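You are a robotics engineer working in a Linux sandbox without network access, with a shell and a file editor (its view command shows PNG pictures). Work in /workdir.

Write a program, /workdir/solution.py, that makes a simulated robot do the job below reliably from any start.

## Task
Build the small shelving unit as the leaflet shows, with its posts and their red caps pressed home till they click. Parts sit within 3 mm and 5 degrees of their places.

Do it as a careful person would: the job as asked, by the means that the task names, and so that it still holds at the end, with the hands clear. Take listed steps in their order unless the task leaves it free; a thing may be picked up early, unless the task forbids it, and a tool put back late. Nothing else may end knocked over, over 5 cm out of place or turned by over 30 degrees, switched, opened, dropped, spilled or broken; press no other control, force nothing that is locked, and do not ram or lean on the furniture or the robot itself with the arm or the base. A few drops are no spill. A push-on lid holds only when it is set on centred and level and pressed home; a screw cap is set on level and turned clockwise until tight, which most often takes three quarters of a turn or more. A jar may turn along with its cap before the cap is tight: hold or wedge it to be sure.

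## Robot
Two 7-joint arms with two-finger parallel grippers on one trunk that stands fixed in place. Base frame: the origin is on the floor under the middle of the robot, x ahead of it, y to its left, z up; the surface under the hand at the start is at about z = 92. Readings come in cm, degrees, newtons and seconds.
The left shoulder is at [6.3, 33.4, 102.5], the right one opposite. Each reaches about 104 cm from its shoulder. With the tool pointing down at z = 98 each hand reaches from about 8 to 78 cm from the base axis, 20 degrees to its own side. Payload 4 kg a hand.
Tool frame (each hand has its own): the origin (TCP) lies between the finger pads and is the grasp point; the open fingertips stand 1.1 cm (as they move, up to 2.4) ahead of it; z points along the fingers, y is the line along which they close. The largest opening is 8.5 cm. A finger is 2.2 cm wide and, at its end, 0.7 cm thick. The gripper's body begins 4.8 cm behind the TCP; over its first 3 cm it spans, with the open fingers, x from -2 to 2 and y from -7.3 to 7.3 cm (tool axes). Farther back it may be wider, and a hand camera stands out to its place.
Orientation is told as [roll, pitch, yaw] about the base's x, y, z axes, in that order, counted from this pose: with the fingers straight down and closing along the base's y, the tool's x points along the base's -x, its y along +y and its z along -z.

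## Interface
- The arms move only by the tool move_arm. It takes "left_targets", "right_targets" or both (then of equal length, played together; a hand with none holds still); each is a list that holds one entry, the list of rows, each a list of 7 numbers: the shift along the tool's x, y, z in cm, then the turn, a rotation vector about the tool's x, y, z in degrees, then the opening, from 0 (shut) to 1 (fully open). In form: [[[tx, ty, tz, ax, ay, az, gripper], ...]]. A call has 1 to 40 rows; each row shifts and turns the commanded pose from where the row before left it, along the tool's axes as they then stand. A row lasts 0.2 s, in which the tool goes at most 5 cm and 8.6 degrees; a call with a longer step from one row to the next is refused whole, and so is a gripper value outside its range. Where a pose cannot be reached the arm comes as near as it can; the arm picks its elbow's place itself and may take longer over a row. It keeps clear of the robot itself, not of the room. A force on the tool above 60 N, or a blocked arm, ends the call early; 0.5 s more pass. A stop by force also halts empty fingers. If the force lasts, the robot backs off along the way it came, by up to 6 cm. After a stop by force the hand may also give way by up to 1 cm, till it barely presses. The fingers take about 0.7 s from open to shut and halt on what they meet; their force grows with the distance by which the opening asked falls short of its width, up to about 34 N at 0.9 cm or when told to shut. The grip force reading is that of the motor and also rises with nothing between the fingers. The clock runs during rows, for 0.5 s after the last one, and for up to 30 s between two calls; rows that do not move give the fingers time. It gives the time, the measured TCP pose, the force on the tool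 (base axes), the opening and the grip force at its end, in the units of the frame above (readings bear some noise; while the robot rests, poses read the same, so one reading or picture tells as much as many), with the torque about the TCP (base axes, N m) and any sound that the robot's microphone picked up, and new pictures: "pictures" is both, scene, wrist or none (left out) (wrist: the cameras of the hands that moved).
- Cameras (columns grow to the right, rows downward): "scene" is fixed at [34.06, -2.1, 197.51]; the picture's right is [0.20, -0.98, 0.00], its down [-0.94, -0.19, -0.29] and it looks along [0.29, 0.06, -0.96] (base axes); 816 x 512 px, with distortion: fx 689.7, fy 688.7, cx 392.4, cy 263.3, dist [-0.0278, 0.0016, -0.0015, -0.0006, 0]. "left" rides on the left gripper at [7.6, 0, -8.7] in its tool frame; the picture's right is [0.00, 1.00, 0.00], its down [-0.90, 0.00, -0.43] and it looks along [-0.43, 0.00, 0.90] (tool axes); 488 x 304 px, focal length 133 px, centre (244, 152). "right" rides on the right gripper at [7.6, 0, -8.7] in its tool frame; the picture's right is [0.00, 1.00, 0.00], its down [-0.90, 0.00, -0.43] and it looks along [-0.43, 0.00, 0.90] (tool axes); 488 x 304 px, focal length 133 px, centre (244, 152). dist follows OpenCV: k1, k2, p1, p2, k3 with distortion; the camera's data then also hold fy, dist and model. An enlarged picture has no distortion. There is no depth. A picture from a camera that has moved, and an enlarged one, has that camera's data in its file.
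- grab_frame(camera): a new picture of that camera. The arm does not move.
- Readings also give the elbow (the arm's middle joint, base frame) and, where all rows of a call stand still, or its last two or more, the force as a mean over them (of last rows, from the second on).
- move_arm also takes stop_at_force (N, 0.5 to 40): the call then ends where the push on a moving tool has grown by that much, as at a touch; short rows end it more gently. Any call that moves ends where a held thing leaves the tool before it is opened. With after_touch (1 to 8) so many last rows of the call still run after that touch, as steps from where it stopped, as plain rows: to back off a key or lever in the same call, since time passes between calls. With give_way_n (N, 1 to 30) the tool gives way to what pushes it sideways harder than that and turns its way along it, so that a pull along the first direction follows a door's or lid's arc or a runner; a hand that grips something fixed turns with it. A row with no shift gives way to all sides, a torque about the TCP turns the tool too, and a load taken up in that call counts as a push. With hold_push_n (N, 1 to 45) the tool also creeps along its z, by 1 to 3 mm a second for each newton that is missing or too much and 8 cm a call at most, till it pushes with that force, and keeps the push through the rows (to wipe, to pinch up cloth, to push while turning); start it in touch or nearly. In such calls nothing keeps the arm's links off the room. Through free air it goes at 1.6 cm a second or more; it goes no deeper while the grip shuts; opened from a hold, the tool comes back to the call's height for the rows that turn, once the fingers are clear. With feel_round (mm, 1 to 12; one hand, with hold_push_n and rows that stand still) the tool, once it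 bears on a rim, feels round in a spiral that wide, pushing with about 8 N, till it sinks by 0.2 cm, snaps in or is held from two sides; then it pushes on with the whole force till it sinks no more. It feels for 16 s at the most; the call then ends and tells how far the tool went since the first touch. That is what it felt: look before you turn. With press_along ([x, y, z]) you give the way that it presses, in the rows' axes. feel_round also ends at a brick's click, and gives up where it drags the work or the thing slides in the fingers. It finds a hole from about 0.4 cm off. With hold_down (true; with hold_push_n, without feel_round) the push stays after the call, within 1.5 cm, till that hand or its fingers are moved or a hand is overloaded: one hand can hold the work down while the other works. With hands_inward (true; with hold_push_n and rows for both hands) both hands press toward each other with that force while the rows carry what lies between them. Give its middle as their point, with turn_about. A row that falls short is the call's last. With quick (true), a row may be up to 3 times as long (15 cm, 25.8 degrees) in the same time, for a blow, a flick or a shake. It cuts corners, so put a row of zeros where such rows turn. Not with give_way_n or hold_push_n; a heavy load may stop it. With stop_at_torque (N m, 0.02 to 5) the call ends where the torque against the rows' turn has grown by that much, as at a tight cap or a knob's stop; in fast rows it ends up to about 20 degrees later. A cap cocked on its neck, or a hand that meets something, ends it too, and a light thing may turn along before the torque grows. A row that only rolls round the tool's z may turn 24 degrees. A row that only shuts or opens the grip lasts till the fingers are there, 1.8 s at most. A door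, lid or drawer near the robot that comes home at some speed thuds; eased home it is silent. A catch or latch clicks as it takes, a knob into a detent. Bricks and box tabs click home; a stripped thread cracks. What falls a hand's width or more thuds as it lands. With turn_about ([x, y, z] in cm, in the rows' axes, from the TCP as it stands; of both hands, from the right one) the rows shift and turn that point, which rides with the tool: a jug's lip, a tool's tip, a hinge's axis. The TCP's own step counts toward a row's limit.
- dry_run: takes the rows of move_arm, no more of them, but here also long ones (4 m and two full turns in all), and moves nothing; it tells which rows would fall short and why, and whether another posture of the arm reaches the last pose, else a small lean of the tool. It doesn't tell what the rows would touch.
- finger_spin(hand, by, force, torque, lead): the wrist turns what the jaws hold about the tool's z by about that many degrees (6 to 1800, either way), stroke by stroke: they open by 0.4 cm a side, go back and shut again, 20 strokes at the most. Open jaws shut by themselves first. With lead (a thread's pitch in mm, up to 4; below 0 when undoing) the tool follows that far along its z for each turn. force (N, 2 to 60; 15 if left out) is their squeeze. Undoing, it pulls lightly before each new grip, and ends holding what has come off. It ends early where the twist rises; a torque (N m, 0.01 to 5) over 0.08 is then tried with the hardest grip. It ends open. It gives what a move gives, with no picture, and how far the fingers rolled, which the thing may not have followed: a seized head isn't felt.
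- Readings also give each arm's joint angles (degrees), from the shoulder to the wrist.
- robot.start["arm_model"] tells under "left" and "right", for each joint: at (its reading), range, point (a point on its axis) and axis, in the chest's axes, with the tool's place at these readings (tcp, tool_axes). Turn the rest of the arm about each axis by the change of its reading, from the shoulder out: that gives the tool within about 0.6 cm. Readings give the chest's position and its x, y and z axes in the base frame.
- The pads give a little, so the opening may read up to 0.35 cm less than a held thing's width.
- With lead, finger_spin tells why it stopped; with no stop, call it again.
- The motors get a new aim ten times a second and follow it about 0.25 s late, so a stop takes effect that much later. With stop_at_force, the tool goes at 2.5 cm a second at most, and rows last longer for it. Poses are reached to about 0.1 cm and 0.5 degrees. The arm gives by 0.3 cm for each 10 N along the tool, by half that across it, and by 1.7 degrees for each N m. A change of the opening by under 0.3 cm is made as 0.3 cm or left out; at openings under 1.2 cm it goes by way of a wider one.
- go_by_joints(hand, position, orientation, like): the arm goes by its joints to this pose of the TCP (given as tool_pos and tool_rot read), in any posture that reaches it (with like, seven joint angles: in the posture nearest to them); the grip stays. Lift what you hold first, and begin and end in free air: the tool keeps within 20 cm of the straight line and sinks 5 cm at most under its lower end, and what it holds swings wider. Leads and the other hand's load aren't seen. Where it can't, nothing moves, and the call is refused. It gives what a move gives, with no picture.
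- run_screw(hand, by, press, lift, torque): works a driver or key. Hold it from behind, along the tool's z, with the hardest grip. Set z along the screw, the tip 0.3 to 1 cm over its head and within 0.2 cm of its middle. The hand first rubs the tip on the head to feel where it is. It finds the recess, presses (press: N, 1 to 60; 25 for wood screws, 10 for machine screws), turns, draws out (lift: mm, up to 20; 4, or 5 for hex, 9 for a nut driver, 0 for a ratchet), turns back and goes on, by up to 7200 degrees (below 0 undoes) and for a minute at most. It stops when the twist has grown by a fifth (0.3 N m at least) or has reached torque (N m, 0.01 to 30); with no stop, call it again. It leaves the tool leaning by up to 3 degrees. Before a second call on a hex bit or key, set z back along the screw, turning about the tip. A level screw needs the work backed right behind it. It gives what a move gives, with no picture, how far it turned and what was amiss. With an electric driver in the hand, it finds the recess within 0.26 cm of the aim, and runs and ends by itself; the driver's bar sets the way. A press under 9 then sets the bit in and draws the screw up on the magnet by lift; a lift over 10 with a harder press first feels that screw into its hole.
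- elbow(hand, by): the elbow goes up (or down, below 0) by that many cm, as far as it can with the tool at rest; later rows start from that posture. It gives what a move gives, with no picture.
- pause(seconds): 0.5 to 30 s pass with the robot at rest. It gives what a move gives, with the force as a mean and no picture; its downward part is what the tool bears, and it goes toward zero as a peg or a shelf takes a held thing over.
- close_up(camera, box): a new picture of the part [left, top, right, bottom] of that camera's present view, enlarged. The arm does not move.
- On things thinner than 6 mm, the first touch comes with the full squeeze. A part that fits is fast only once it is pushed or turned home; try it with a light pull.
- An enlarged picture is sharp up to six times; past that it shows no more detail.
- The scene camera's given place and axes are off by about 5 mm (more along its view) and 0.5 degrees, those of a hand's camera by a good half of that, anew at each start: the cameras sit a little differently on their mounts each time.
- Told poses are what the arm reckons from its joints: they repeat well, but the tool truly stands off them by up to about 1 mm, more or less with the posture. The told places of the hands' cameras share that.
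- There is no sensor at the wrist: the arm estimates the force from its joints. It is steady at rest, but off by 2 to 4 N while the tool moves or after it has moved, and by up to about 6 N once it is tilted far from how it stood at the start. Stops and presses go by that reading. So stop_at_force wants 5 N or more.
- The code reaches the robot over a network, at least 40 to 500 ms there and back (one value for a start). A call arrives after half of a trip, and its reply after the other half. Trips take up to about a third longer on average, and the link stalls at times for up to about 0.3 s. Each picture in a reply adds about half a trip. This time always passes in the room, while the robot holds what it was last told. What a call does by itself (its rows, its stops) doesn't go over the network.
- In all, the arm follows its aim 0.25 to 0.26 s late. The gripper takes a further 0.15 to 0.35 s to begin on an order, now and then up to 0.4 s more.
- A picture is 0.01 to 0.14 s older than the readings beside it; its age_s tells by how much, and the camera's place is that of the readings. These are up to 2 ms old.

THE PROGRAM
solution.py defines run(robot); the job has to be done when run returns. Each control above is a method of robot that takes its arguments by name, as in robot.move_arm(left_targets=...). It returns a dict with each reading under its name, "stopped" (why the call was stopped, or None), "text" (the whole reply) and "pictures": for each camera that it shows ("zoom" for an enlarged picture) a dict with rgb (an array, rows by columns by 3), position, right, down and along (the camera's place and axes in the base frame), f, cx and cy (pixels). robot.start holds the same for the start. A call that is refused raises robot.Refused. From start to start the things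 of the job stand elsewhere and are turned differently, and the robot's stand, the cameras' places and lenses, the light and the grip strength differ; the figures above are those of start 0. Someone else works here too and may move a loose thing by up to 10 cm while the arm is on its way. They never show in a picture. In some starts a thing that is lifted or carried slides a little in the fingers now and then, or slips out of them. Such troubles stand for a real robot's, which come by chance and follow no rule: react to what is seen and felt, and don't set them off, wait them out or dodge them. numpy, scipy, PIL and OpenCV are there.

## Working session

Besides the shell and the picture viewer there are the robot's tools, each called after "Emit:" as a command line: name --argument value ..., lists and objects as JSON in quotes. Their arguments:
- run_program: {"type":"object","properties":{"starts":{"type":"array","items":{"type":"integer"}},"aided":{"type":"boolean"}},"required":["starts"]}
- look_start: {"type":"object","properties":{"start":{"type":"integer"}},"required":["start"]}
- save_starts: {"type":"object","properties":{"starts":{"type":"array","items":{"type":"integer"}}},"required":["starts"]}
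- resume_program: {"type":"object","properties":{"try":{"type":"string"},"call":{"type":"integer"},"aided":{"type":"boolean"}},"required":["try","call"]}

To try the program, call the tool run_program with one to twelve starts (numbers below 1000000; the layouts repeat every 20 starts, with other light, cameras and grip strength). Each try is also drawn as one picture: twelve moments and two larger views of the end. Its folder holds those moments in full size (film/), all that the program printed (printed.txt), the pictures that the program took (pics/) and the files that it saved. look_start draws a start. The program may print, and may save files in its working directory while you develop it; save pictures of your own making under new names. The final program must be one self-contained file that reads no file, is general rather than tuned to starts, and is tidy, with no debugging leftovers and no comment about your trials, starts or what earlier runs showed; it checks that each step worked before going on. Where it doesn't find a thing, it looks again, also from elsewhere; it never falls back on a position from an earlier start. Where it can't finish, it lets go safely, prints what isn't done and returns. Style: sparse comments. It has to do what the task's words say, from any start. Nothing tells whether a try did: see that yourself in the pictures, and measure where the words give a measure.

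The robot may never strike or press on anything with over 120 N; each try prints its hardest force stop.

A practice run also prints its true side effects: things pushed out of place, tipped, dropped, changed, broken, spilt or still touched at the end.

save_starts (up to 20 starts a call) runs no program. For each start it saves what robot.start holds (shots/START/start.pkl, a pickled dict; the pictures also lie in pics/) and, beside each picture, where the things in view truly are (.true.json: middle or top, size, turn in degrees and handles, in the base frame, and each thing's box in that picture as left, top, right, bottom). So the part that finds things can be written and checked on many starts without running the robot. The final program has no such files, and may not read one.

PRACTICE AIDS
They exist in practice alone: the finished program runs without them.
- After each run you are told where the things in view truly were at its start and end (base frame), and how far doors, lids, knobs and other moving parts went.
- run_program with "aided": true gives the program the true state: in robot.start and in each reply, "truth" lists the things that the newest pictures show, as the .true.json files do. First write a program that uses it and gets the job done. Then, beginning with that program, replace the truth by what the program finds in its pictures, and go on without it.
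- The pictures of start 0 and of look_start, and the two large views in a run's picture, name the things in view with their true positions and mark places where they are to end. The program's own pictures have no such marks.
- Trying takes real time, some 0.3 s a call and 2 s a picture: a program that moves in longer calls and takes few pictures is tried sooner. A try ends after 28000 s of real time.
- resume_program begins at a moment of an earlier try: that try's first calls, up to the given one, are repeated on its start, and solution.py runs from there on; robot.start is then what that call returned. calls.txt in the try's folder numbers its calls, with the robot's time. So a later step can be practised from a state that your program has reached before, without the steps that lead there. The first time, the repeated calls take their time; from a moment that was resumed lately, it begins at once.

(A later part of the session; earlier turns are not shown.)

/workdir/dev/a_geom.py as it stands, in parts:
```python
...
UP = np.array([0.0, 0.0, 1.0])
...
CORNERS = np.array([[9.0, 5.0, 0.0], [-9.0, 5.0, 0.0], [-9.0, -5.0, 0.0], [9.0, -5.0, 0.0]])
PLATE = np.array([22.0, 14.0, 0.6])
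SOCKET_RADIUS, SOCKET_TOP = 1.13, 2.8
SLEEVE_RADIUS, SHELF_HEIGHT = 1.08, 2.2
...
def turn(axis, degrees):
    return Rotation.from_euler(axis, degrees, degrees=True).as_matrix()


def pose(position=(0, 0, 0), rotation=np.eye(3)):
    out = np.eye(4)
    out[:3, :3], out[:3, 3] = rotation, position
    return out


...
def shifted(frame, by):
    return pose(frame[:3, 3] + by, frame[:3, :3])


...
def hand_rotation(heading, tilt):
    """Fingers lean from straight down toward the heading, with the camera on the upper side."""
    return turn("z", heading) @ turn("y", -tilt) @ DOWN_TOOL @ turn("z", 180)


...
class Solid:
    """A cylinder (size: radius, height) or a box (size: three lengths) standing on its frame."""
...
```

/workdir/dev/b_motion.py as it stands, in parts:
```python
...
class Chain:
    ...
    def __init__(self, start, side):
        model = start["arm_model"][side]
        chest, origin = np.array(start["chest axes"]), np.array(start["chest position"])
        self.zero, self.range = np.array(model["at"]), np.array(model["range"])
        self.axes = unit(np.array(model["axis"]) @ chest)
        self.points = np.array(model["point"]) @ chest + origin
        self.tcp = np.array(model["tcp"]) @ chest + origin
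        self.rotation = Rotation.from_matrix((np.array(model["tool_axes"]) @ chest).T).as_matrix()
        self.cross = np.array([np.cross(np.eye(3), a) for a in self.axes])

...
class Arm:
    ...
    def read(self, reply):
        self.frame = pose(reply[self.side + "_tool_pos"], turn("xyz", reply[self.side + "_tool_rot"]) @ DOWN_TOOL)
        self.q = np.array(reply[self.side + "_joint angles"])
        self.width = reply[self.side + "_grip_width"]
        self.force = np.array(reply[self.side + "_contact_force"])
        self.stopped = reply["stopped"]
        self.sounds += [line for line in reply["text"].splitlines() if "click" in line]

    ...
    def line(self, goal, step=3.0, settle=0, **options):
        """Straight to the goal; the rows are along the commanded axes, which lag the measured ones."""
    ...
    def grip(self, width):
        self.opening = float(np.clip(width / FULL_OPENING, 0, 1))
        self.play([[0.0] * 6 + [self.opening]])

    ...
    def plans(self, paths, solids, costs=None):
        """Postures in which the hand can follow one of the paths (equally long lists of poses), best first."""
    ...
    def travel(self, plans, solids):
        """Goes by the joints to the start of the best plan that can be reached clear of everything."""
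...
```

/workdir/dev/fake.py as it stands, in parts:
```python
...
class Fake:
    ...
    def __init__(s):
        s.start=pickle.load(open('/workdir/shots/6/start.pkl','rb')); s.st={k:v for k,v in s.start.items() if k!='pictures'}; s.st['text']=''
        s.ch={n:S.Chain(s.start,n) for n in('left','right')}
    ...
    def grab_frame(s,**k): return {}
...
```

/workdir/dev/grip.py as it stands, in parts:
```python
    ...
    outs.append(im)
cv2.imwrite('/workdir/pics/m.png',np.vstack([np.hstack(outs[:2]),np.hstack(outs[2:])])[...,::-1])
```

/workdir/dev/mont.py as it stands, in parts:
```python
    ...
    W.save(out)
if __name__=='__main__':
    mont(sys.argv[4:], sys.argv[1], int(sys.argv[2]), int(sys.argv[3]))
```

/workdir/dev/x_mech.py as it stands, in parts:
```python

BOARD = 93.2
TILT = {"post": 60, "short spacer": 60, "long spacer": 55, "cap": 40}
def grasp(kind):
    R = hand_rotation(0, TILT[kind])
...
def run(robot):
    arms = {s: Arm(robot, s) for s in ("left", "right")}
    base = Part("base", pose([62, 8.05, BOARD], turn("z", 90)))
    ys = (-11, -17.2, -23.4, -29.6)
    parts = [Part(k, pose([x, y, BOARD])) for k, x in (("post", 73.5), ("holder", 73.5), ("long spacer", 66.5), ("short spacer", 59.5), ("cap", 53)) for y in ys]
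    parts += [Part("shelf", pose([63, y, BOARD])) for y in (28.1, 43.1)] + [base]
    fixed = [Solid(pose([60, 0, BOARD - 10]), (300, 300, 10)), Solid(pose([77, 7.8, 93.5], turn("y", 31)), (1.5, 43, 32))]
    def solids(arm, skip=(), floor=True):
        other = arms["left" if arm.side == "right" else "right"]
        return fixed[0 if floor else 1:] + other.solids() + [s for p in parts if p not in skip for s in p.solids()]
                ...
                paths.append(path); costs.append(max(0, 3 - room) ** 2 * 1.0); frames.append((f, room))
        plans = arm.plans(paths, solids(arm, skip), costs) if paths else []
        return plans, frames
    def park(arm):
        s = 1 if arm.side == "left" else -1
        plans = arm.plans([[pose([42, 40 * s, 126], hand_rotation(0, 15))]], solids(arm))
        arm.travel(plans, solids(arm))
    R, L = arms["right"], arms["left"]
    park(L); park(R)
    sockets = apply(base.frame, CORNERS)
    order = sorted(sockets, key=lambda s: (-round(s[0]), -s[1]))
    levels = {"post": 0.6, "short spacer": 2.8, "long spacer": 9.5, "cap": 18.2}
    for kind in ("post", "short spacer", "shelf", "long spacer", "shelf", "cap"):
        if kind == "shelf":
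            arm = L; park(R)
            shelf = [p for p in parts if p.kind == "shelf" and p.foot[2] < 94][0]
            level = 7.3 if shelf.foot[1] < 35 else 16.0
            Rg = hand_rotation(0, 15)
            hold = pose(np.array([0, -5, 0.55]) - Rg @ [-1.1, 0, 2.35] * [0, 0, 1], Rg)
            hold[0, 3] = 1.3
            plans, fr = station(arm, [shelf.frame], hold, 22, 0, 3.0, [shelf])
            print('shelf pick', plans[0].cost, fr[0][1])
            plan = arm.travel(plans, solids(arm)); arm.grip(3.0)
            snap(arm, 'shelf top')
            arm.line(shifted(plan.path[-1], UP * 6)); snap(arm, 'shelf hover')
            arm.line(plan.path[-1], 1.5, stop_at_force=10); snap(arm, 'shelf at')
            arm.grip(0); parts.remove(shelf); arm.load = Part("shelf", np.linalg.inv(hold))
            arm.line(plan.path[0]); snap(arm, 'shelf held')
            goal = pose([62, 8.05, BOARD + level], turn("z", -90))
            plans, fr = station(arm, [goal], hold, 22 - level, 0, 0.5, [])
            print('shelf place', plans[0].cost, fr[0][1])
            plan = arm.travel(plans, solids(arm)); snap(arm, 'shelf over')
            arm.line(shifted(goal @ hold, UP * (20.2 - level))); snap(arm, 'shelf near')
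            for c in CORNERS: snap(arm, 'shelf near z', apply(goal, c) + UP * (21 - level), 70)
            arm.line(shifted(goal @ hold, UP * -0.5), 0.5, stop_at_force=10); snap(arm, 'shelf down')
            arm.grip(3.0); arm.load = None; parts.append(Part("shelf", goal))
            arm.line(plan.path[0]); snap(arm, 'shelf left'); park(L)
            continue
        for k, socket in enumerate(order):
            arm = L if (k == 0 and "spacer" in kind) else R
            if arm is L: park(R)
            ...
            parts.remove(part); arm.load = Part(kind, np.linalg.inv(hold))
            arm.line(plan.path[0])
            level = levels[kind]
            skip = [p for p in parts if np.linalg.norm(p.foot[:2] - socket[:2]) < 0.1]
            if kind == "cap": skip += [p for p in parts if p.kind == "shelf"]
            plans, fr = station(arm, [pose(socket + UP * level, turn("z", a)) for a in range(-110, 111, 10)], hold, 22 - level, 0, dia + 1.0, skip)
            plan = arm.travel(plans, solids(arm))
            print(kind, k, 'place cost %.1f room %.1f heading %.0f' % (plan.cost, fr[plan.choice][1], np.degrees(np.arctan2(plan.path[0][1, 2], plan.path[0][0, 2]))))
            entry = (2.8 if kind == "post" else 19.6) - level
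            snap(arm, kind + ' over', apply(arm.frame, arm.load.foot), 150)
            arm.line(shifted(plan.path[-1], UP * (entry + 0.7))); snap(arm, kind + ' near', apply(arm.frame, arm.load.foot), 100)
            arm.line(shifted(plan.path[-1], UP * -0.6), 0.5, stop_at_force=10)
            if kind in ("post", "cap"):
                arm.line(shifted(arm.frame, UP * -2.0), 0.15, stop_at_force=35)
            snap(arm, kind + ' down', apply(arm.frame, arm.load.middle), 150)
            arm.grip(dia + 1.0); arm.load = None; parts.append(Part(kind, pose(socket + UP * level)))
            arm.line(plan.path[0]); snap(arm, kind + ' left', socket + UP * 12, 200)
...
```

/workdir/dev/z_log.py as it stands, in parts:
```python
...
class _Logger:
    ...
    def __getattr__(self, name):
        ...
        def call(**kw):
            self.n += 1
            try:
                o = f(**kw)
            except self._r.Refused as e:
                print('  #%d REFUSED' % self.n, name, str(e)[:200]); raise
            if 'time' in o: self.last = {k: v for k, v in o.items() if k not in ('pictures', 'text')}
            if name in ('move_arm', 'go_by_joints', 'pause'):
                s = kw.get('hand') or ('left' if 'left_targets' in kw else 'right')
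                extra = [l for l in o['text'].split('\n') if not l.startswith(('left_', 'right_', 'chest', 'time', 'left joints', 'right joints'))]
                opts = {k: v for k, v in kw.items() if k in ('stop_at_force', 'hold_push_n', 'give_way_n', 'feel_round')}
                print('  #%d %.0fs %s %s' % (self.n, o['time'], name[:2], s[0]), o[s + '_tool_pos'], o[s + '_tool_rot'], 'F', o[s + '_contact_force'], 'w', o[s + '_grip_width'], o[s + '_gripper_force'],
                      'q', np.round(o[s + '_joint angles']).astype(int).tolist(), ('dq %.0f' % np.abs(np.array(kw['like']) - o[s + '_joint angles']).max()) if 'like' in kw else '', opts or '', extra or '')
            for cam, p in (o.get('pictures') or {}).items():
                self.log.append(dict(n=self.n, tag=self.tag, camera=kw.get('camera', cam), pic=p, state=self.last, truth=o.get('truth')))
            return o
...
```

```bash
cd /workdir/runs/004_start6; grep -E "stop_at|click|REFUS" printed.txt | sed -E 's/q \[[^]]*\]//' | cut -c1-260 | head -16; grep -E "#(8|10|12|13|14|16|18) " printed.txt | cut -c1-150; cat > /workdir/dev/show.py <<'EOF'
import pickle, sys, numpy as np, cv2
def load(run):
    return pickle.load(open(f'/workdir/runs/{run}/log.pkl','rb'))
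def grid(ims, cols=3, size=(488,304), out='/workdir/pics/m.png'):
    ims=[cv2.resize(i,size,interpolation=cv2.INTER_AREA if i.shape[1]>size[0] else cv2.INTER_CUBIC) for i in ims]
    while len(ims)%cols: ims.append(ims[0]*0)
    cv2.imwrite(out,np.vstack([np.hstack(ims[i:i+cols]) for i in range(0,len(ims),cols)])[...,::-1])
def label(im,t):
    im=np.ascontiguousarray(im).copy(); cv2.putText(im,t,(4,14),0,0.5,(0,255,0)); return im
if __name__=='__main__':
    L=load(sys.argv[1])['log']
    ns=[int(a) for a in sys.argv[2:]]
    if not ns: print([(e['n'],e['tag']) for e in L])
    else: grid([label(e['pic']['rgb'],f"{e['n']} {e['tag']}") for e in L if e['n'] in ns])
EOF
python3 /workdir/dev/show.py 004_start6 | cut -c1-1800
```

```text
  #17 42s mo r [66.46, 16.88, 103.86] [0.3, 60.3, -159.6] F [-4.4, 0.6, 8.5] w 1.15 24.8   {'stop_at_force': 10} 
  #18 46s mo r [66.48, 16.9, 103.62] [-0.1, 61.9, -160.4] F [-7.1, -0.3, 22.0] w 1.15 24.8   {'stop_at_force': 35} ['heard: snap']
  #37 75s mo r [66.45, -1.06, 103.98] [0.0, 60.3, -170.2] F [-1.4, 3.3, 1.5] w 1.15 24.9   {'stop_at_force': 10} ["stopped in row 7 (right hand): the force on the tool changed by as much as was asked; the commanded pose now lies on the row's line, as far along
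  #38 79s mo r [66.51, -1.04, 103.81] [0.0, 61.2, -170.2] F [-2.4, 2.0, 20.6] w 1.15 24.4   {'stop_at_force': 35} ['heard: snap']
  #57 110s mo r [56.58, 16.86, 103.9] [-0.2, 60.1, -160.2] F [-0.8, 1.1, 8.2] w 1.15 24.9   {'stop_at_force': 10} 
  #58 114s mo r [56.59, 16.91, 103.37] [-0.8, 61.6, -160.8] F [-4.0, -1.7, 23.8] w 1.15 25.0   {'stop_at_force': 35} ['heard: snap']
  #77 146s mo r [56.53, -1.06, 103.98] [-0.6, 60.2, -170.7] F [-1.6, 2.3, 0.3] w 1.15 24.8   {'stop_at_force': 10} ["stopped in row 8 (right hand): the force on the tool changed by as much as was asked; the commanded pose now lies on the row's line, as far alo
  #78 150s mo r [56.52, -1.04, 103.73] [-0.6, 61.7, -170.8] F [-5.0, -2.1, 23.0] w 1.15 24.6   {'stop_at_force': 35} ['heard: snap']
  #101 202s mo l [66.75, 17.44, 99.87] [0.2, 59.9, 119.7] F [-1.4, 4.1, 0.0] w 1.95 24.7   {'stop_at_force': 10} ["stopped in row 37 (left hand): the force on the tool changed by as much as was asked; the commanded pose now lies on the row's line, as far along
  #120 REFUSED go_by_joints it found no way there; nothing moved
  #121 REFUSED go_by_joints it found no way there; nothing moved
  #122 REFUSED go_by_joints it found no way there; nothing moved
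  #123 REFUSED go_by_joints it found no way there; nothing moved
  #124 REFUSED go_by_joints it found no way there; nothing moved
  #125 REFUSED go_by_joints it found no way there; nothing moved
  #133 260s mo r [66.74, -1.36, 99.79] [0.1, 60.1, -119.9] F [-4.3, -1.8, 2.1] w 1.95 25.1   {'stop_at_force': 10} ["stopped in row 37 (right hand): the force on the tool changed by as much as was asked; the commanded pose now lies on the row's line, as far al
  #8 28s mo r [72.98, -10.89, 102.97] [0.0, 59.8, 169.8] F [0.4, 1.2, 0.9] w 3.23 0.1 q [13, 38, -33, 92, 98, 53, -111]   
  #10 30s mo r [72.98, -10.89, 102.96] [0.0, 59.7, 169.8] F [-0.1, 1.4, 1.4] w 1.15 25.1 q [13, 38, -33, 92, 98, 53, -111]   
  #12 33s mo r [72.95, -10.82, 125.01] [0.1, 60.3, 169.9] F [0.5, 3.4, -2.9] w 1.15 24.7 q [12, 29, -40, 66, 74, 63, -71]   
  #13 36s go r [66.55, 16.93, 125.01] [-0.1, 60.2, -160.2] F [-0.2, 2.0, -1.7] w 1.15 25.6 q [31, 38, -44, 52, 72, 57, -56] dq 1  
  #18 46s mo r [66.48, 16.9, 103.62] [-0.1, 61.9, -160.4] F [-7.1, -0.3, 22.0] w 1.15 24.8 q [33, 43, -29, 81, 102, 41, -103]  {'stop_at_force': 35} [
[(5, 'post top'), (7, 'post hover'), (9, 'post at'), (11, 'post shut'), (14, 'post over'), (16, 'post near'), (19, 'post down'), (22, 'post left'), (25, 'post top'), (27, 'post hover'), (29, 'post at'), (31, 'post shut'), (34, 'post over'), (36, 'post near'), (39, 'post down'), (42, 'post left'), (45, 'post top'), (47, 'post hover'), (49, 'post at'), (51, 'post shut'), (54, 'post over'), (56, 'post near'), (59, 'post down'), (62, 'post left'), (65, 'post top'), (67, 'post hover'), (69, 'post at'), (71, 'post shut'), (74, 'post over'), (76, 'post near'), (79, 'post down'), (82, 'post left'), (86, 'short spacer top'), (88, 'short spacer hover'), (90, 'short spacer at'), (92, 'short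 spacer shut'), (98, 'short spacer over'), (100, 'short spacer near'), (102, 'short spacer down'), (105, 'short spacer left'), (112, 'short spacer top'), (114, 'short spacer hover'), (116, 'short spacer at'), (118, 'short spacer shut'), (130, 'short spacer over'), (132, 'short spacer near'), (134, 'short spacer down'), (137, 'short spacer left'), (140, 'short spacer top'), (142, 'short spacer hover'), (144, 'short spacer at'), (146, 'short spacer shut'), (149, 'short spacer over'), (151, 'short spacer near'), (153, 'short spacer down'), (156, 'short spacer left'), (159, 'short spacer top'), (161, 'short spacer hover'), (163, 'short spacer at'), (165, 'short spacer shut'), (168, 'short spacer over'), (170, 'short spacer near'), (172, 'short spacer down'), (175, 'short spacer left'), (179, 'shelf top'), (181, 'shelf hover'), (183, 'shelf at'), (186, 'shelf held')]
```

```bash
cd /workdir; grep -E "#(37|133) " runs/004_start6/printed.txt | sed -E 's/.*\["/"/' ; grep -E "#(119|126|127|128|129) " runs/004_start6/printed.txt | cut -c1-150; python3 dev/show.py 004_start6 7 9 11 14 16 22 142 146 149 151 183 186
```

```text
"stopped in row 7 (right hand): the force on the tool changed by as much as was asked; the commanded pose now lies on the row's line, as far along as the tool got"]
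"stopped in row 37 (right hand): the force on the tool changed by as much as was asked; the commanded pose now lies on the row's line, as far along as the tool got"]
  #119 237s mo r [59.01, -17.19, 118.78] [0.6, 59.8, -179.4] F [-1.0, 2.4, -1.2] w 1.95 24.6 q [-14, 4, -46, 106, 66, 33, -77]   
  #126 243s go r [66.26, -11.57, 125.05] [-14.2, 69.9, -179.4] F [0.4, 1.8, -0.6] w 1.95 25.1 q [-6, 8, -33, 99, 78, 12, -82] dq 2  
  #127 245s go r [69.59, -6.42, 127.72] [-15.3, 75.3, -164.6] F [-1.0, 2.1, -0.3] w 1.95 24.5 q [-1, 14, -22, 92, 91, -9, -87] dq 1  
  #128 247s go r [69.42, -2.46, 125.45] [-2.7, 72.2, -137.0] F [-1.7, 0.2, 0.6] w 1.95 24.9 q [5, 19, -10, 85, 105, -30, -94] dq 1  
  #129 249s go r [66.77, -1.37, 118.86] [0.4, 60.0, -119.7] F [-0.5, 0.5, -0.1] w 1.95 25.0 q [11, 24, 1, 78, 119, -50, -100] dq 0  
```

View /workdir/pics/m.png

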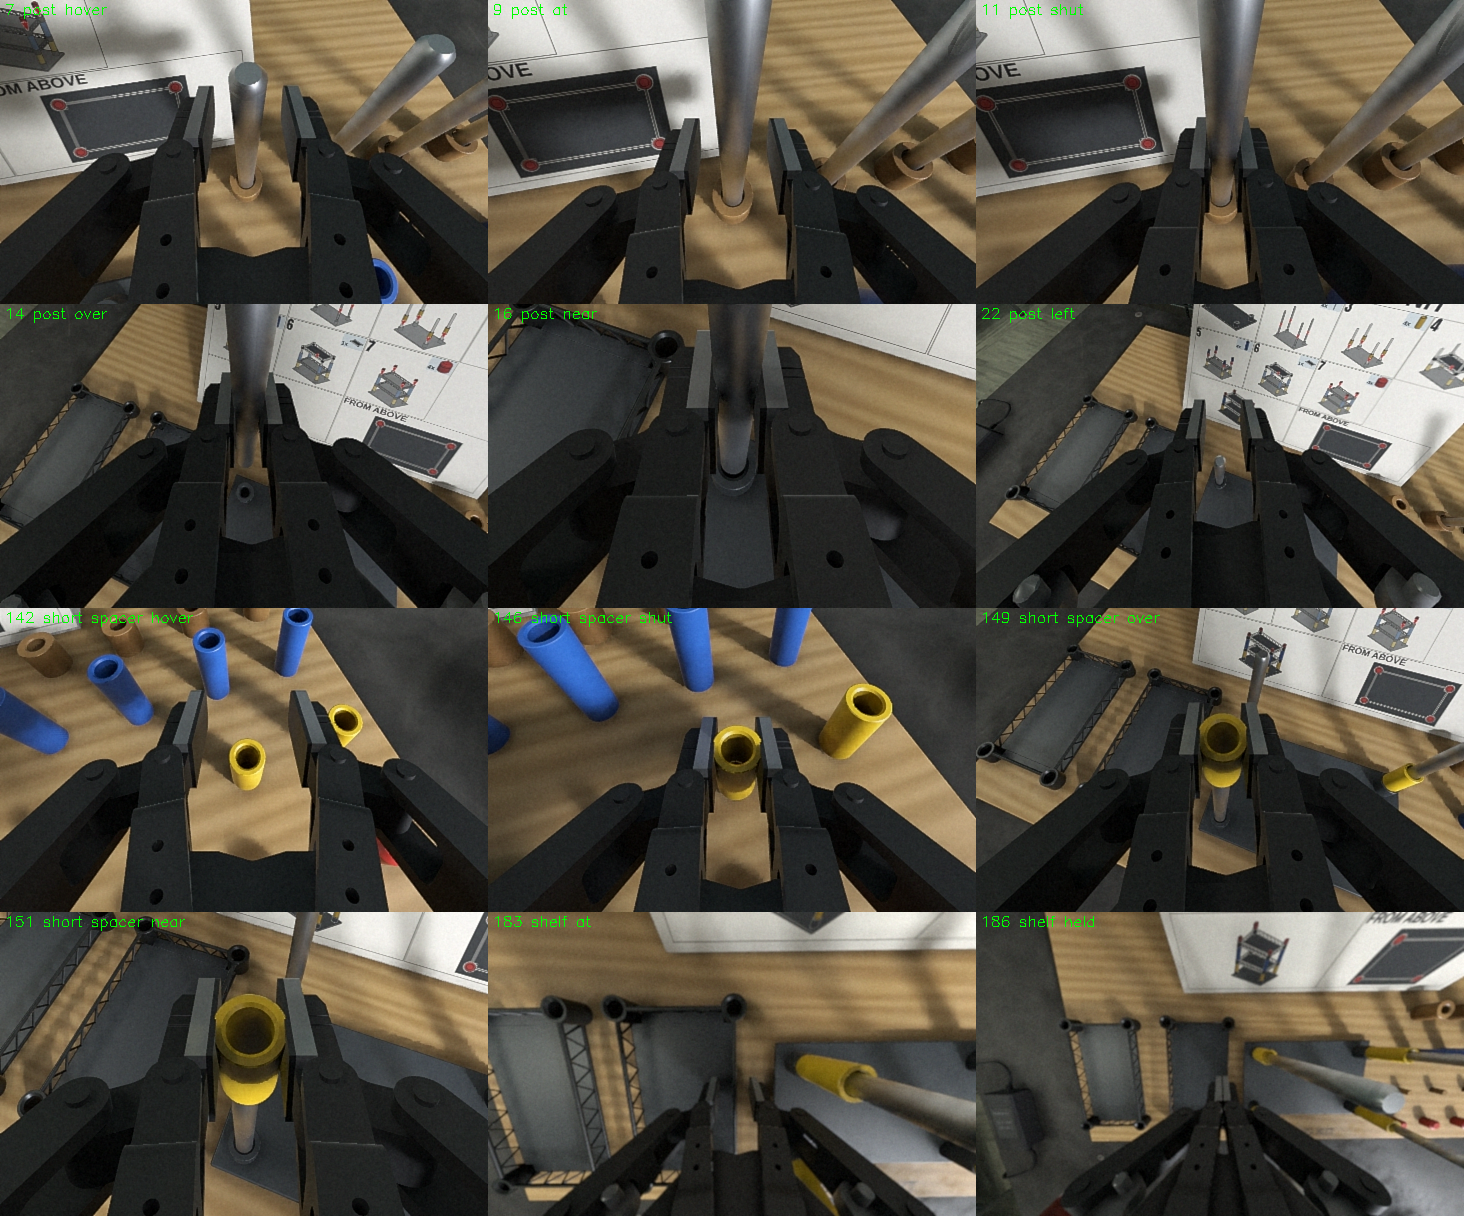

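```bash
cd /workdir; cat > dev/x_shelf.py <<'EOF'

def run(robot):
    R, L = Arm(robot, "right"), Arm(robot, "left")
    fixed = [Solid(pose([60, 0, 83.2]), (300, 300, 10))]
    def go(arm, F):
        arm.travel(arm.plans([[F]], fixed), fixed)
    go(L, pose([60, 36, 120], hand_rotation(0, 15)))
    go(R, pose([45, 0, 118], hand_rotation(45, 70) ))
    R.line(pose([45, 7, 99.5], hand_rotation(45, 70)))
    def snap(tag):
        robot.tag = tag
        robot.close_up(camera="right", box=[194, 40, 314, 115])
    robot.grab_frame(camera="right")
    for tilt, dz, dx in ((15, 0.55, 1.3), (15, None, 1.3), (0, None, 0.0), (8, None, 0)):
        Rg = hand_rotation(0, tilt)
        G = pose([63 + dx, 38.1, 93.2 + (dz or 0.0) + 2.5], Rg)
        L.grip(2.5); L.line(shifted(G, UP * 4))
        if dz: L.line(G, 1.5)
        else:
            L.line(shifted(G, -UP * 0.5), 0.3, stop_at_force=8); L.line(shifted(L.frame, UP * 0.15))
        G = L.frame
        L.grip(0); snap('shut')
        L.line(shifted(G, UP * 2), 0.5); snap('2'); robot.pause(seconds=3); snap('2 later')
        robot.grab_frame(camera="left")
        L.line(shifted(G, UP * 0.1), 0.5, stop_at_force=8)
        L.grip(2.5); L.line(shifted(G, UP * 4))
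EOF
cat dev/a_geom.py dev/b_motion.py dev/x_shelf.py dev/z_log.py > solution.py
```

```text
(no output)
```

Emit:
run_program --starts '[8]' --aided true

```text
start 8: the program ran to its end; ended at 84 s after 59 calls; force stops 0; side effects: none; picture: runs/005_start8/film.png
truly, at the start (base frame, cm): short spacer middle [59.5, -11.0, 95.4], turned -90.0 degrees; short spacer middle [59.5, -17.2, 95.4], turned -90.0 degrees; short spacer middle [59.5, -23.4, 95.4], turned -90.0 degrees; short spacer middle [59.5, -29.6, 95.4], turned -90.0 degrees; basket shelf middle [63.0, 28.1, 94.3], turned 0.0 degrees; long spacer middle [66.5, -11.0, 96.4], turned -90.0 degrees; long spacer middle [66.5, -17.2, 96.4], turned -90.0 degrees; long spacer middle [66.5, -23.4, 96.4], turned -90.0 degrees; long spacer middle [66.5, -29.6, 96.4], turned -90.0 degrees; basket shelf middle [63.0, 43.1, 94.3], turned 0.0 degrees; steel post middle [73.5, -11.0, 102.7], turned -90.0 degrees; steel post middle [73.5, -17.2, 102.7], turned -90.0 degrees; steel post middle [73.5, -23.4, 102.7], turned -90.0 degrees; steel post middle [73.5, -29.6, 102.7], turned -90.0 degrees; post cap middle [53.0, -11.0, 94.1], turned -90.0 degrees; post cap middle [53.0, -17.2, 94.1], turned -90.0 degrees
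truly, at the end (base frame, cm): short spacer middle [59.5, -11.0, 95.4], turned -90.0 degrees; short spacer middle [59.5, -17.2, 95.4], turned -90.0 degrees; short spacer middle [59.5, -23.4, 95.4], turned -90.0 degrees; short spacer middle [59.5, -29.6, 95.4], turned -90.0 degrees; basket shelf middle [63.0, 28.1, 94.3], turned 0.0 degrees; long spacer middle [66.5, -11.0, 96.4], turned -90.0 degrees; long spacer middle [66.5, -17.2, 96.4], turned -90.0 degrees; long spacer middle [66.5, -23.4, 96.4], turned -90.0 degrees; long spacer middle [66.5, -29.6, 96.4], turned -90.0 degrees; basket shelf middle [63.2, 43.1, 94.3], turned 0.0 degrees; steel post middle [73.5, -11.0, 102.7], turned -90.0 degrees; steel post middle [73.5, -17.2, 102.7], turned -90.0 degrees; steel post middle [73.5, -23.4, 102.7], turned -90.0 degrees; steel post middle [73.5, -29.6, 102.7], turned -90.0 degrees; post cap middle [53.0, -11.0, 94.1], turned -90.0 degrees; post cap middle [53.0, -17.2, 94.1], turned -90.0 degrees
-2, 76, 7]  {'stop_at_force': 8} ["stopped in row 16 (left hand): the force on the tool changed by as much as was asked; the commanded pose now lies on the row's line, as far along as the tool got"]
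  #35 57s mo l [63.06, 38.14, 96.07] [0.0, 0.0, -179.8] F [-0.9, -0.9, 0.7] w 2.47 0.1 q [-4, 40, 4, 65, -2, 76, 7]   
  #36 58s mo l [63.07, 38.16, 96.09] [0.0, 0.0, 179.8] F [-0.3, 0.1, 1.3] w 0.42 28.6 q [-4, 40, 3, 65, -2, 76, 7]   
  #38 60s mo l [63.01, 38.04, 98.11] [-0.1, -0.1, -179.9] F [-0.1, -0.2, -2.7] w 0.42 29.2 q [-3, 39, 4, 62, -2, 79, 6]   
  #40 64s pa r [44.98, 7.02, 99.51] [0.3, 70.0, -134.9] F [2.2, 0.4, -3.4] w 8.51 0.0 q [176, -53, 106, 140, -27, -70, 57]   
  #43 65s mo l [63.09, 38.12, 96.13] [-0.2, -0.1, -179.9] F [-0.7, -0.9, -1.0] w 0.42 29.2 q [-3, 40, 4, 65, -2, 76, 6]  {'stop_at_force': 8} 
  #44 66s mo l [63.07, 38.15, 96.18] [-0.2, 0.0, -179.6] F [-0.7, 0.7, 0.0] w 2.47 0.0 q [-3, 40, 4, 65, -2, 76, 6]   
  #45 68s mo l [63.07, 38.18, 100.05] [0.2, 0.1, -179.5] F [-2.1, -0.1, -2.1] w 2.47 0.1 q [-4, 38, 4, 60, -2, 82, 6]   
  #46 68s mo l [63.06, 38.19, 100.04] [0.3, 0.1, -179.6] F [-2.2, 0.1, -1.0] w 2.47 0.1 q [-4, 38, 4, 60, -2, 82, 6]   
  #47 69s mo l [62.96, 38.08, 99.66] [-0.2, 7.9, 180.0] F [-0.5, 0.2, -0.6] w 2.47 0.0 q [-4, 32, 3, 72, -2, 68, 7]   
  #48 73s mo l [63.06, 38.08, 96.11] [-0.2, 7.8, 180.0] F [-0.3, -1.1, 2.2] w 2.47 0.1 q [-4, 34, 3, 76, -2, 62, 7]  {'stop_at_force': 8} ["stopped in row 15 (left hand): the force on the tool changed by as much as was asked; the commanded pose now lies on the row's line, as far along as the tool got"]
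  #49 74s mo l [63.04, 38.09, 96.24] [-0.2, 7.9, 180.0] F [0.2, -0.9, 0.3] w 2.47 0.0 q [-4, 34, 3, 76, -2, 63, 7]   
  #50 75s mo l [63.03, 38.1, 96.25] [-0.2, 7.9, -179.9] F [0.1, -0.3, 0.7] w 0.42 28.6 q [-4, 34, 3, 76, -3, 63, 7]   
  #52 76s mo l [63.02, 38.12, 98.27] [0.2, 7.9, 179.5] F [-0.3, -0.4, -3.4] w 0.42 28.5 q [-4, 33, 3, 74, -3, 66, 8]   
  #54 80s pa r [44.98, 7.02, 99.51] [0.3, 70.0, -134.9] F [2.2, 0.7, -3.1] w 8.51 0.1 q [176, -53, 106, 140, -27, -70, 57]   
  #57 82s mo l [63.08, 38.08, 96.26] [-0.2, 7.9, -180.0] F [0.3, 0.2, -1.9] w 0.42 29.0 q [-4, 34, 3, 76, -2, 63, 7]  {'stop_at_force': 8} 
  #58 83s mo l [63.08, 38.08, 96.27] [-0.3, 7.9, 180.0] F [0.2, -0.2, 0.0] w 2.47 0.0 q [-4, 34, 3, 76, -2, 63, 7]   
  #59 84s mo l [62.99, 38.06, 100.25] [-0.3, 7.9, -180.0] F [0.0, -0.8, -0.9] w 2.47 0.1 q [-4, 32, 3, 71, -2, 69, 7]   
cpu 1 pictures 17 calls 59
```

```bash
cd /workdir; grep -E "#(2[0-3]|3[34]|9|8) " runs/005_start8/printed.txt | cut -c1-100; python3 - <<'EOF'
import sys; sys.path.insert(0,'dev')
from show import *
L=load('005_start8')['log']
grid([label(e['pic']['rgb'],f"{e['n']} {e['tag']}") for e in L if e['camera']=='right'][1:][0:9:1][::1][:9][::1][0:9][0::1][:9][1::3]+[L[1]['pic']['rgb'],L[0]['pic']['rgb'],L[4]['pic']['rgb']])
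EOF
```

```text
  #8 23s mo l [64.27, 38.1, 96.24] [0.0, 15.1, -180.0] F [-1.0, 1.6, 0.3] w 0.42 29.0 q [-4, 31, 3, 
  #20 39s mo l [64.31, 38.13, 96.19] [0.3, 14.9, -179.9] F [-1.7, -0.8, 1.7] w 2.47 0.1 q [-5, 31, 2
  #21 39s mo l [64.31, 38.15, 96.29] [0.4, 15.0, -179.8] F [-0.8, -1.0, 0.0] w 2.47 0.1 q [-5, 31, 2
  #22 41s mo l [64.33, 38.13, 96.31] [0.3, 15.0, -179.9] F [-0.7, -1.5, 0.1] w 0.42 29.5 q [-5, 31, 
  #33 52s mo l [63.02, 38.07, 99.73] [0.0, 0.0, -179.8] F [-0.5, -1.6, 0.8] w 2.47 0.0 q [-3, 38, 4,
  #34 56s mo l [63.06, 38.13, 96.0] [-0.1, 0.0, -179.8] F [-1.5, -1.0, 1.8] w 2.47 0.1 q [-4, 40, 4,
```

View /workdir/pics/m.png

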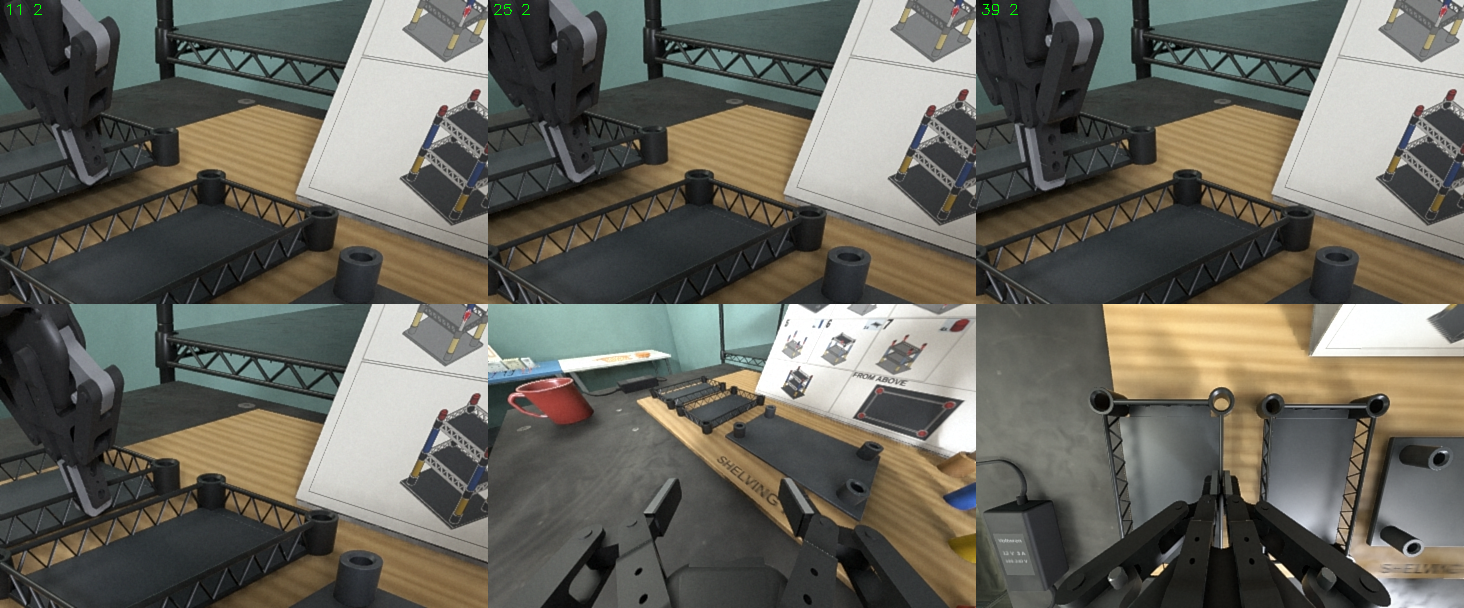

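```bash
cd /workdir; python3 - <<'EOF'
s=open('dev/x_mech.py').read()
s=s.replace("BOARD = 93.2","BOARD = 93.2\nSKIP = 2\nMODEL = "+repr(__import__('pickle').load(open('shots/6/start.pkl','rb'))['arm_model']))
s=s.replace('    arms = {s:','    print("keys", list(robot.start))\n    robot.start.setdefault("arm_model", MODEL)\n    arms = {s:')
s=s.replace("8.05","8.0").replace('"post": 0.6, "short spacer": 2.8, "long spacer": 9.5, "cap": 18.2','"post": 0.8, "short spacer": 3.0, "long spacer": 9.7, "cap": 18.4').replace("7.3 if","7.5 if").replace("else 16.0","else 16.2")
s=s.replace("19.6) - level","19.8) - level").replace("(2.8 if","(3.0 if").replace("20.2 - level","20.4 - level")
s=s.replace('''    for kind in ("post", "short spacer", "shelf", "long spacer", "shelf", "cap"):
''','''    for stage, kind in enumerate(("post", "short spacer", "shelf", "long spacer", "shelf", "cap")):
        if stage < SKIP:
            for p, socket in zip([p for p in parts if p.kind == kind], order): p.frame = pose(socket + UP * levels[kind])
            continue
''')
s=s.replace("    park(L); park(R)\n","    if not SKIP: park(L); park(R)\n")
s=s.replace("arm.line(plan.path[0]); snap(arm, 'shelf held')","""for h in (2, 6, 12, 22):
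                arm.line(shifted(plan.path[-1], UP * h), 1.0); snap(arm, 'shelf held')
                if arm.stopped: return""")
open('dev/x_mech.py','w').write(s)
s=open('dev/a_geom.py').read()
s=s.replace("[22.0, 14.0, 0.6]","[22.0, 14.0, 0.8]").replace("1.13, 2.8","1.13, 3.0")
open('dev/a_geom.py','w').write(s)
s=open('dev/z_log.py').read()
s=s.replace("extra = [l for","extra = [l[:60].replace('stopped in row','STOP').replace(' hand): the','') for").replace("'F', o[s + '_contact_force'], 'w'","'F', o[s + '_contact_force'], 'w'")
open('dev/z_log.py','w').write(s)
EOF
cat dev/a_geom.py dev/b_motion.py dev/x_mech.py dev/z_log.py > solution.py; sed -n 174,178p runs/004_start6/calls.txt
```

```text
174 352.5 s move_arm
175 352.8 s grab_frame
176 356.3 s move_arm
177 356.7 s grab_frame
178 358.6 s move_arm
```

Emit:
resume_program --try "004_start6" --call 168 --aided true

```text
start 6: the program ran to its end; ended at 357 s after 13 calls; force stops 0; side effects: none; picture: runs/006_start6/film.png
truly, at the start (base frame, cm): short spacer middle [59.5, -11.0, 95.4], turned -90.0 degrees; short spacer middle [59.5, -17.2, 95.4], turned -90.0 degrees; short spacer middle [59.5, -23.4, 95.4], turned -90.0 degrees; short spacer middle [59.5, -29.6, 95.4], turned -90.0 degrees; basket shelf middle [63.0, 28.1, 94.3], turned 0.0 degrees; long spacer middle [66.5, -11.0, 96.4], turned -90.0 degrees; long spacer middle [66.5, -17.2, 96.4], turned -90.0 degrees; long spacer middle [66.5, -23.4, 96.4], turned -90.0 degrees; long spacer middle [66.5, -29.6, 96.4], turned -90.0 degrees; basket shelf middle [63.0, 43.1, 94.3], turned 0.0 degrees; steel post middle [73.5, -11.0, 102.7], turned -90.0 degrees; steel post middle [73.5, -17.2, 102.7], turned -90.0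 degrees; steel post middle [73.5, -23.4, 102.7], turned -90.0 degrees; steel post middle [73.5, -29.6, 102.7], turned -90.0 degrees; post cap middle [53.0, -11.0, 94.1], turned -90.0 degrees; post cap middle [53.0, -17.2, 94.1], turned -90.0 degrees
truly, at the end (base frame, cm): short spacer middle [67.1, 17.0, 98.4], turned -150.0 degrees; short spacer middle [67.1, -1.0, 98.4], turned -31.0 degrees; short spacer middle [57.1, 17.0, 98.4], turned -51.0 degrees; short spacer middle [57.0, -1.0, 98.4], turned -61.0 degrees; basket shelf middle [62.9, 27.7, 94.3], turned -1.0 degrees; long spacer middle [66.5, -11.0, 96.4], turned -90.0 degrees; long spacer middle [66.5, -17.2, 96.4], turned -90.0 degrees; long spacer middle [66.5, -23.4, 96.4], turned -90.0 degrees; long spacer middle [66.5, -29.6, 96.4], turned -90.0 degrees; basket shelf middle [63.0, 43.1, 94.3], turned 0.0 degrees; steel post middle [67.0, 17.0, 103.5], turned -61.0 degrees; steel post middle [67.0, -1.0, 103.5], turned -70.0 degrees; steel post middle [57.0, 17.0, 103.5], turned -60.0 degrees; steel post middle [57.0, -1.0, 103.5], turned -58.0 degrees; post cap middle [53.0, -11.0, 94.1], turned -90.0 degrees; post cap middle [53.0, -17.2, 94.1], turned -90.0 degrees
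keys ['stopped', 'text', 'time', 'left_tool_pos', 'left_tool_rot', 'left_contact_force', 'left_moment', 'left_grip_width', 'left_gripper_force', 'left_joint angles', 'left_elbow', 'right_tool_pos', 'right_tool_rot', 'right_contact_force', 'right_moment', 'right_grip_width', 'right_gripper_force', 'right_joint angles', 'right_elbow', "right joints allow a turn about the tool's z of", 'chest position', 'chest axes', 'truth', 'pictures', 'arm_model']
  #1 341s go r [41.96, -39.99, 126.03] [0.3, 15.1, 179.9] F [0.1, 2.0, -1.2] w 3.01 0.0 q [27, -2, 39, 71, -1, 96, 12] dq 3  
shelf pick 3.702160782328373 1.0759000071907976
  #2 343s go l [64.3, 23.11, 118.3] [0.1, 14.7, -179.8] F [0.0, 1.2, -1.0] w 2.96 0.0 q [12, 30, 4, 42, 1, 93, -10] dq 2  
  #3 344s mo l [64.28, 23.14, 118.32] [0.1, 14.8, -179.8] F [0.1, 1.2, -1.0] w 2.96 0.1 q [12, 30, 3, 42, 1, 93, -10]   
  #5 347s mo l [64.31, 23.08, 102.26] [0.1, 15.1, 179.8] F [0.0, -0.1, -1.1] w 2.96 0.2 q [14, 29, 5, 74, 0, 62, -10]   
  #7 351s mo l [64.32, 23.06, 96.31] [-0.2, 15.1, -179.9] F [-0.7, -1.3, -0.1] w 2.96 0.0 q [14, 32, 5, 81, 0, 53, -10]  {'stop_at_force': 10} 
  #9 353s mo l [64.32, 23.06, 96.31] [-0.2, 15.1, -180.0] F [-1.4, -1.3, 0.6] w 0.4 21.8 q [14, 32, 5, 81, 0, 53, -10]   
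  #10 354s mo l [64.3, 23.08, 98.3] [0.0, 15.2, -179.9] F [1.6, -0.1, -2.1] w 0.4 22.4 q [14, 31, 5, 79, 0, 56, -10]   
  #12 356s mo l [64.35, 23.11, 101.32] [-0.1, 15.0, -179.9] F [0.2, 0.3, -0.1] w 0.0 20.1 q [14, 30, 5, 75, 0, 61, -10]   ['STOP 4 (left held thing left the tool; ']
cpu 0 pictures 5 calls 13
```

```bash
cd /workdir; cat > dev/x_shelf.py <<'EOF'

def run(robot):
    R, L = Arm(robot, "right"), Arm(robot, "left")
    fixed = [Solid(pose([60, 0, 83.2]), (300, 300, 10))]
    def go(arm, F):
        arm.travel(arm.plans([[F]], fixed), fixed)
    go(L, pose([60, 36, 120], hand_rotation(0, 15)))
    for tilt, dz, dx in ((15, 0.55, 1.3), (15, 0.55, 1.3), (15, 0.55, 1.3), (8, 0.45, 0.5), (0, 0.33, 0)):
        robot.tag = 'find'
        t = max([t for t in robot.grab_frame(camera="left")["truth"] if t["name"] == "basket shelf"], key=lambda t: t["centre"][1])
        print(t["centre"], t["yaw"], t["tilt"])
        G = pose([*t["centre"][:2], 93.2], turn("z", t["yaw"])) @ pose([dx, -5, dz + 2.5], hand_rotation(0, tilt))
        L.grip(2.5); L.line(shifted(G, UP * 4))
        L.line(G, 1.5)
        L.grip(0)
        for h in (3, 8, 14):
            L.line(shifted(G, UP * h), 2.0, settle=5)
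            if L.stopped: break
            t = max([t for t in robot.grab_frame(camera="left")["truth"] if t["name"] == "basket shelf"], key=lambda t: t["centre"][1])
            print(h, t["centre"], t["yaw"], t["tilt"], t["foot_top_z"])
        else:
            L.line(shifted(G, UP * 0.1), 0.5, stop_at_force=8)
        L.grip(2.5); L.line(shifted(G, UP * 15))
EOF
cat dev/a_geom.py dev/b_motion.py dev/x_shelf.py dev/z_log.py > solution.py
```

```text
(no output)
```

Emit:
run_program --starts '[6]' --aided true

```text
start 6: the program ran to its end; ended at 136 s after 71 calls; force stops 0; side effects: none; picture: runs/007_start6/film.png
truly, at the start (base frame, cm): short spacer middle [59.5, -11.0, 95.4], turned -90.0 degrees; short spacer middle [59.5, -17.2, 95.4], turned -90.0 degrees; short spacer middle [59.5, -23.4, 95.4], turned -90.0 degrees; short spacer middle [59.5, -29.6, 95.4], turned -90.0 degrees; basket shelf middle [63.0, 28.1, 94.3], turned 0.0 degrees; long spacer middle [66.5, -11.0, 96.4], turned -90.0 degrees; long spacer middle [66.5, -17.2, 96.4], turned -90.0 degrees; long spacer middle [66.5, -23.4, 96.4], turned -90.0 degrees; long spacer middle [66.5, -29.6, 96.4], turned -90.0 degrees; basket shelf middle [63.0, 43.1, 94.3], turned 0.0 degrees; steel post middle [73.5, -11.0, 102.7], turned -90.0 degrees; steel post middle [73.5, -17.2, 102.7], turned -90.0 degrees; steel post middle [73.5, -23.4, 102.7], turned -90.0 degrees; steel post middle [73.5, -29.6, 102.7], turned -90.0 degrees; post cap middle [53.0, -11.0, 94.1], turned -90.0 degrees; post cap middle [53.0, -17.2, 94.1], turned -90.0 degrees
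truly, at the end (base frame, cm): short spacer middle [59.5, -11.0, 95.4], turned -90.0 degrees; short spacer middle [59.5, -17.2, 95.4], turned -90.0 degrees; short spacer middle [59.5, -23.4, 95.4], turned -90.0 degrees; short spacer middle [59.5, -29.6, 95.4], turned -90.0 degrees; basket shelf middle [63.0, 28.1, 94.3], turned 0.0 degrees; long spacer middle [66.5, -11.0, 96.4], turned -90.0 degrees; long spacer middle [66.5, -17.2, 96.4], turned -90.0 degrees; long spacer middle [66.5, -23.4, 96.4], turned -90.0 degrees; long spacer middle [66.5, -29.6, 96.4], turned -90.0 degrees; basket shelf middle [69.5, 43.0, 94.3], turned 0.0 degrees; steel post middle [73.5, -11.0, 102.7], turned -90.0 degrees; steel post middle [73.5, -17.2, 102.7], turned -90.0 degrees; steel post middle [73.5, -23.4, 102.7], turned -90.0 degrees; steel post middle [73.5, -29.6, 102.7], turned -90.0 degrees; post cap middle [53.0, -11.0, 94.1], turned -90.0 degrees; post cap middle [53.0, -17.2, 94.1], turned -90.0 degrees
 #48 92s mo l [63.5, 37.95, 96.14] [0.1, 8.0, -180.0] F [1.4, -1.0, 1.1] w 0.4 21.7 q [-6, 34, -2, 75, 0, 63, 5]   
  #49 95s mo l [63.48, 38.03, 99.06] [-0.2, 7.8, -180.0] F [2.5, 1.4, -2.2] w 0.4 21.2 q [-6, 33, -2, 71, 0, 68, 5]   
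3 [69.4, 43.0, 97.2] 0.0 0 [96.1, 98.4]
  #51 98s mo l [63.47, 37.95, 104.2] [-0.1, 8.2, -180.0] F [0.9, 1.1, -2.0] w 0.4 21.7 q [-6, 32, -2, 65, 0, 76, 5]   
8 [69.4, 43.0, 102.3] 0.0 1 [101.1, 103.5]
  #53 101s mo l [63.54, 37.98, 110.13] [0.2, 7.9, 179.7] F [1.7, 1.3, -2.5] w 0.4 22.6 q [-6, 32, -2, 54, 0, 87, 5]   
14 [69.4, 43.0, 108.2] 0.0 1 [107.0, 109.4]
  #55 108s mo l [63.51, 37.99, 96.26] [-0.2, 7.8, -179.8] F [0.8, 0.5, -1.8] w 0.4 22.1 q [-6, 34, -1, 75, 0, 63, 5]  {'stop_at_force': 8} 
  #56 109s mo l [63.52, 37.98, 96.28] [-0.2, 7.8, -179.8] F [1.1, 0.5, 0.3] w 2.48 0.1 q [-6, 34, -1, 74, 0, 63, 5]   
  #57 111s mo l [63.46, 38.02, 111.19] [0.3, 8.1, 179.7] F [2.0, 1.2, -1.5] w 2.48 0.1 q [-6, 32, -1, 52, 0, 88, 6]   
[69.4, 43.0, 94.3] 0.0 0
  #59 113s mo l [63.47, 38.01, 111.15] [0.3, 8.1, 179.7] F [1.7, 1.2, -0.8] w 2.48 0.0 q [-6, 32, -1, 52, 0, 88, 6]   
  #60 115s mo l [69.39, 38.01, 100.01] [-0.1, 0.1, -179.8] F [-0.3, -0.8, -0.4] w 2.48 0.0 q [-5, 50, 0, 38, 0, 92, 4]   
  #61 116s mo l [69.43, 38.02, 96.15] [-0.1, 0.1, -179.8] F [0.0, 0.6, -0.5] w 2.48 0.0 q [-5, 50, 0, 44, 0, 86, 4]   
  #62 118s mo l [69.37, 38.01, 96.01] [0.0, 0.0, -179.8] F [-0.7, 0.0, -0.9] w 0.4 22.5 q [-5, 50, 0, 45, 0, 85, 4]   
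  #63 121s mo l [69.47, 38.01, 99.05] [-0.1, -0.2, 179.7] F [-0.1, -0.9, -3.1] w 0.4 22.2 q [-5, 50, 0, 39, 0, 91, 5]   
3 [69.5, 43.0, 97.3] 0.0 0 [96.1, 98.5]
  #65 124s mo l [69.36, 38.0, 104.02] [0.1, 0.1, -179.8] F [-0.3, -0.8, -2.5] w 0.4 21.7 q [-5, 51, 0, 28, 0, 101, 4]   
8 [69.4, 43.0, 102.3] 0.0 1 [101.1, 103.4]
  #67 126s mo l [69.38, 37.98, 108.37] [0.1, 0.1, -179.8] F [-0.2, 0.3, -1.9] w 0.4 21.8 q [-5, 58, 0, 5, -1, 117, 4]   ['left hand out of reach, approached as far as the arm can: ro']
14 [69.4, 43.0, 106.7] 0.0 1 [105.5, 107.9]
  #69 132s mo l [69.36, 37.95, 96.17] [0.0, 0.1, 179.7] F [0.4, 0.7, -2.9] w 0.4 22.0 q [-5, 50, 0, 45, 0, 85, 5]  {'stop_at_force': 8} 
  #70 134s mo l [69.38, 37.96, 96.22] [0.0, 0.1, 179.7] F [-0.2, 1.4, -1.6] w 2.48 0.1 q [-5, 50, 0, 44, 0, 86, 5]   
  #71 136s mo l [69.4, 38.03, 108.38] [-0.1, 0.2, 179.7] F [-1.6, 0.0, 0.2] w 2.48 0.0 q [-5, 57, 1, 6, 0, 116, 5]   ['left hand out of reach, approached as far as the arm can: ro']
cpu 1 pictures 20 calls 71
```

```bash
cd /workdir; grep -E "STOP|^[^ ]" runs/007_start6/printed.txt | cut -c1-200
```

```text
[63.0, 43.1, 94.3] 0.0 0
3 [63.0, 43.0, 97.3] 0.0 1 [96.1, 98.5]
8 [63.0, 43.1, 102.3] 0.0 0 [101.1, 103.5]
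14 [63.1, 43.1, 108.3] 0.0 1 [107.1, 109.5]
[63.1, 43.1, 94.3] 0.0 0
3 [63.1, 43.1, 97.3] 0.0 1 [96.2, 98.5]
8 [63.1, 43.1, 102.3] 0.0 1 [101.1, 103.5]
14 [63.1, 43.1, 108.4] 0.0 1 [107.2, 109.5]
[63.1, 43.0, 94.3] 0.0 0
3 [63.1, 43.0, 97.3] 0.0 1 [96.1, 98.5]
8 [63.1, 43.0, 102.3] 0.0 0 [101.1, 103.4]
14 [63.0, 43.0, 108.3] 0.0 1 [107.1, 109.4]
[63.0, 43.0, 94.3] 0.0 0
3 [69.4, 43.0, 97.2] 0.0 0 [96.1, 98.4]
8 [69.4, 43.0, 102.3] 0.0 1 [101.1, 103.5]
14 [69.4, 43.0, 108.2] 0.0 1 [107.0, 109.4]
[69.4, 43.0, 94.3] 0.0 0
3 [69.5, 43.0, 97.3] 0.0 0 [96.1, 98.5]
8 [69.4, 43.0, 102.3] 0.0 1 [101.1, 103.4]
14 [69.4, 43.0, 106.7] 0.0 1 [105.5, 107.9]
cpu 1 pictures 20 calls 71
```

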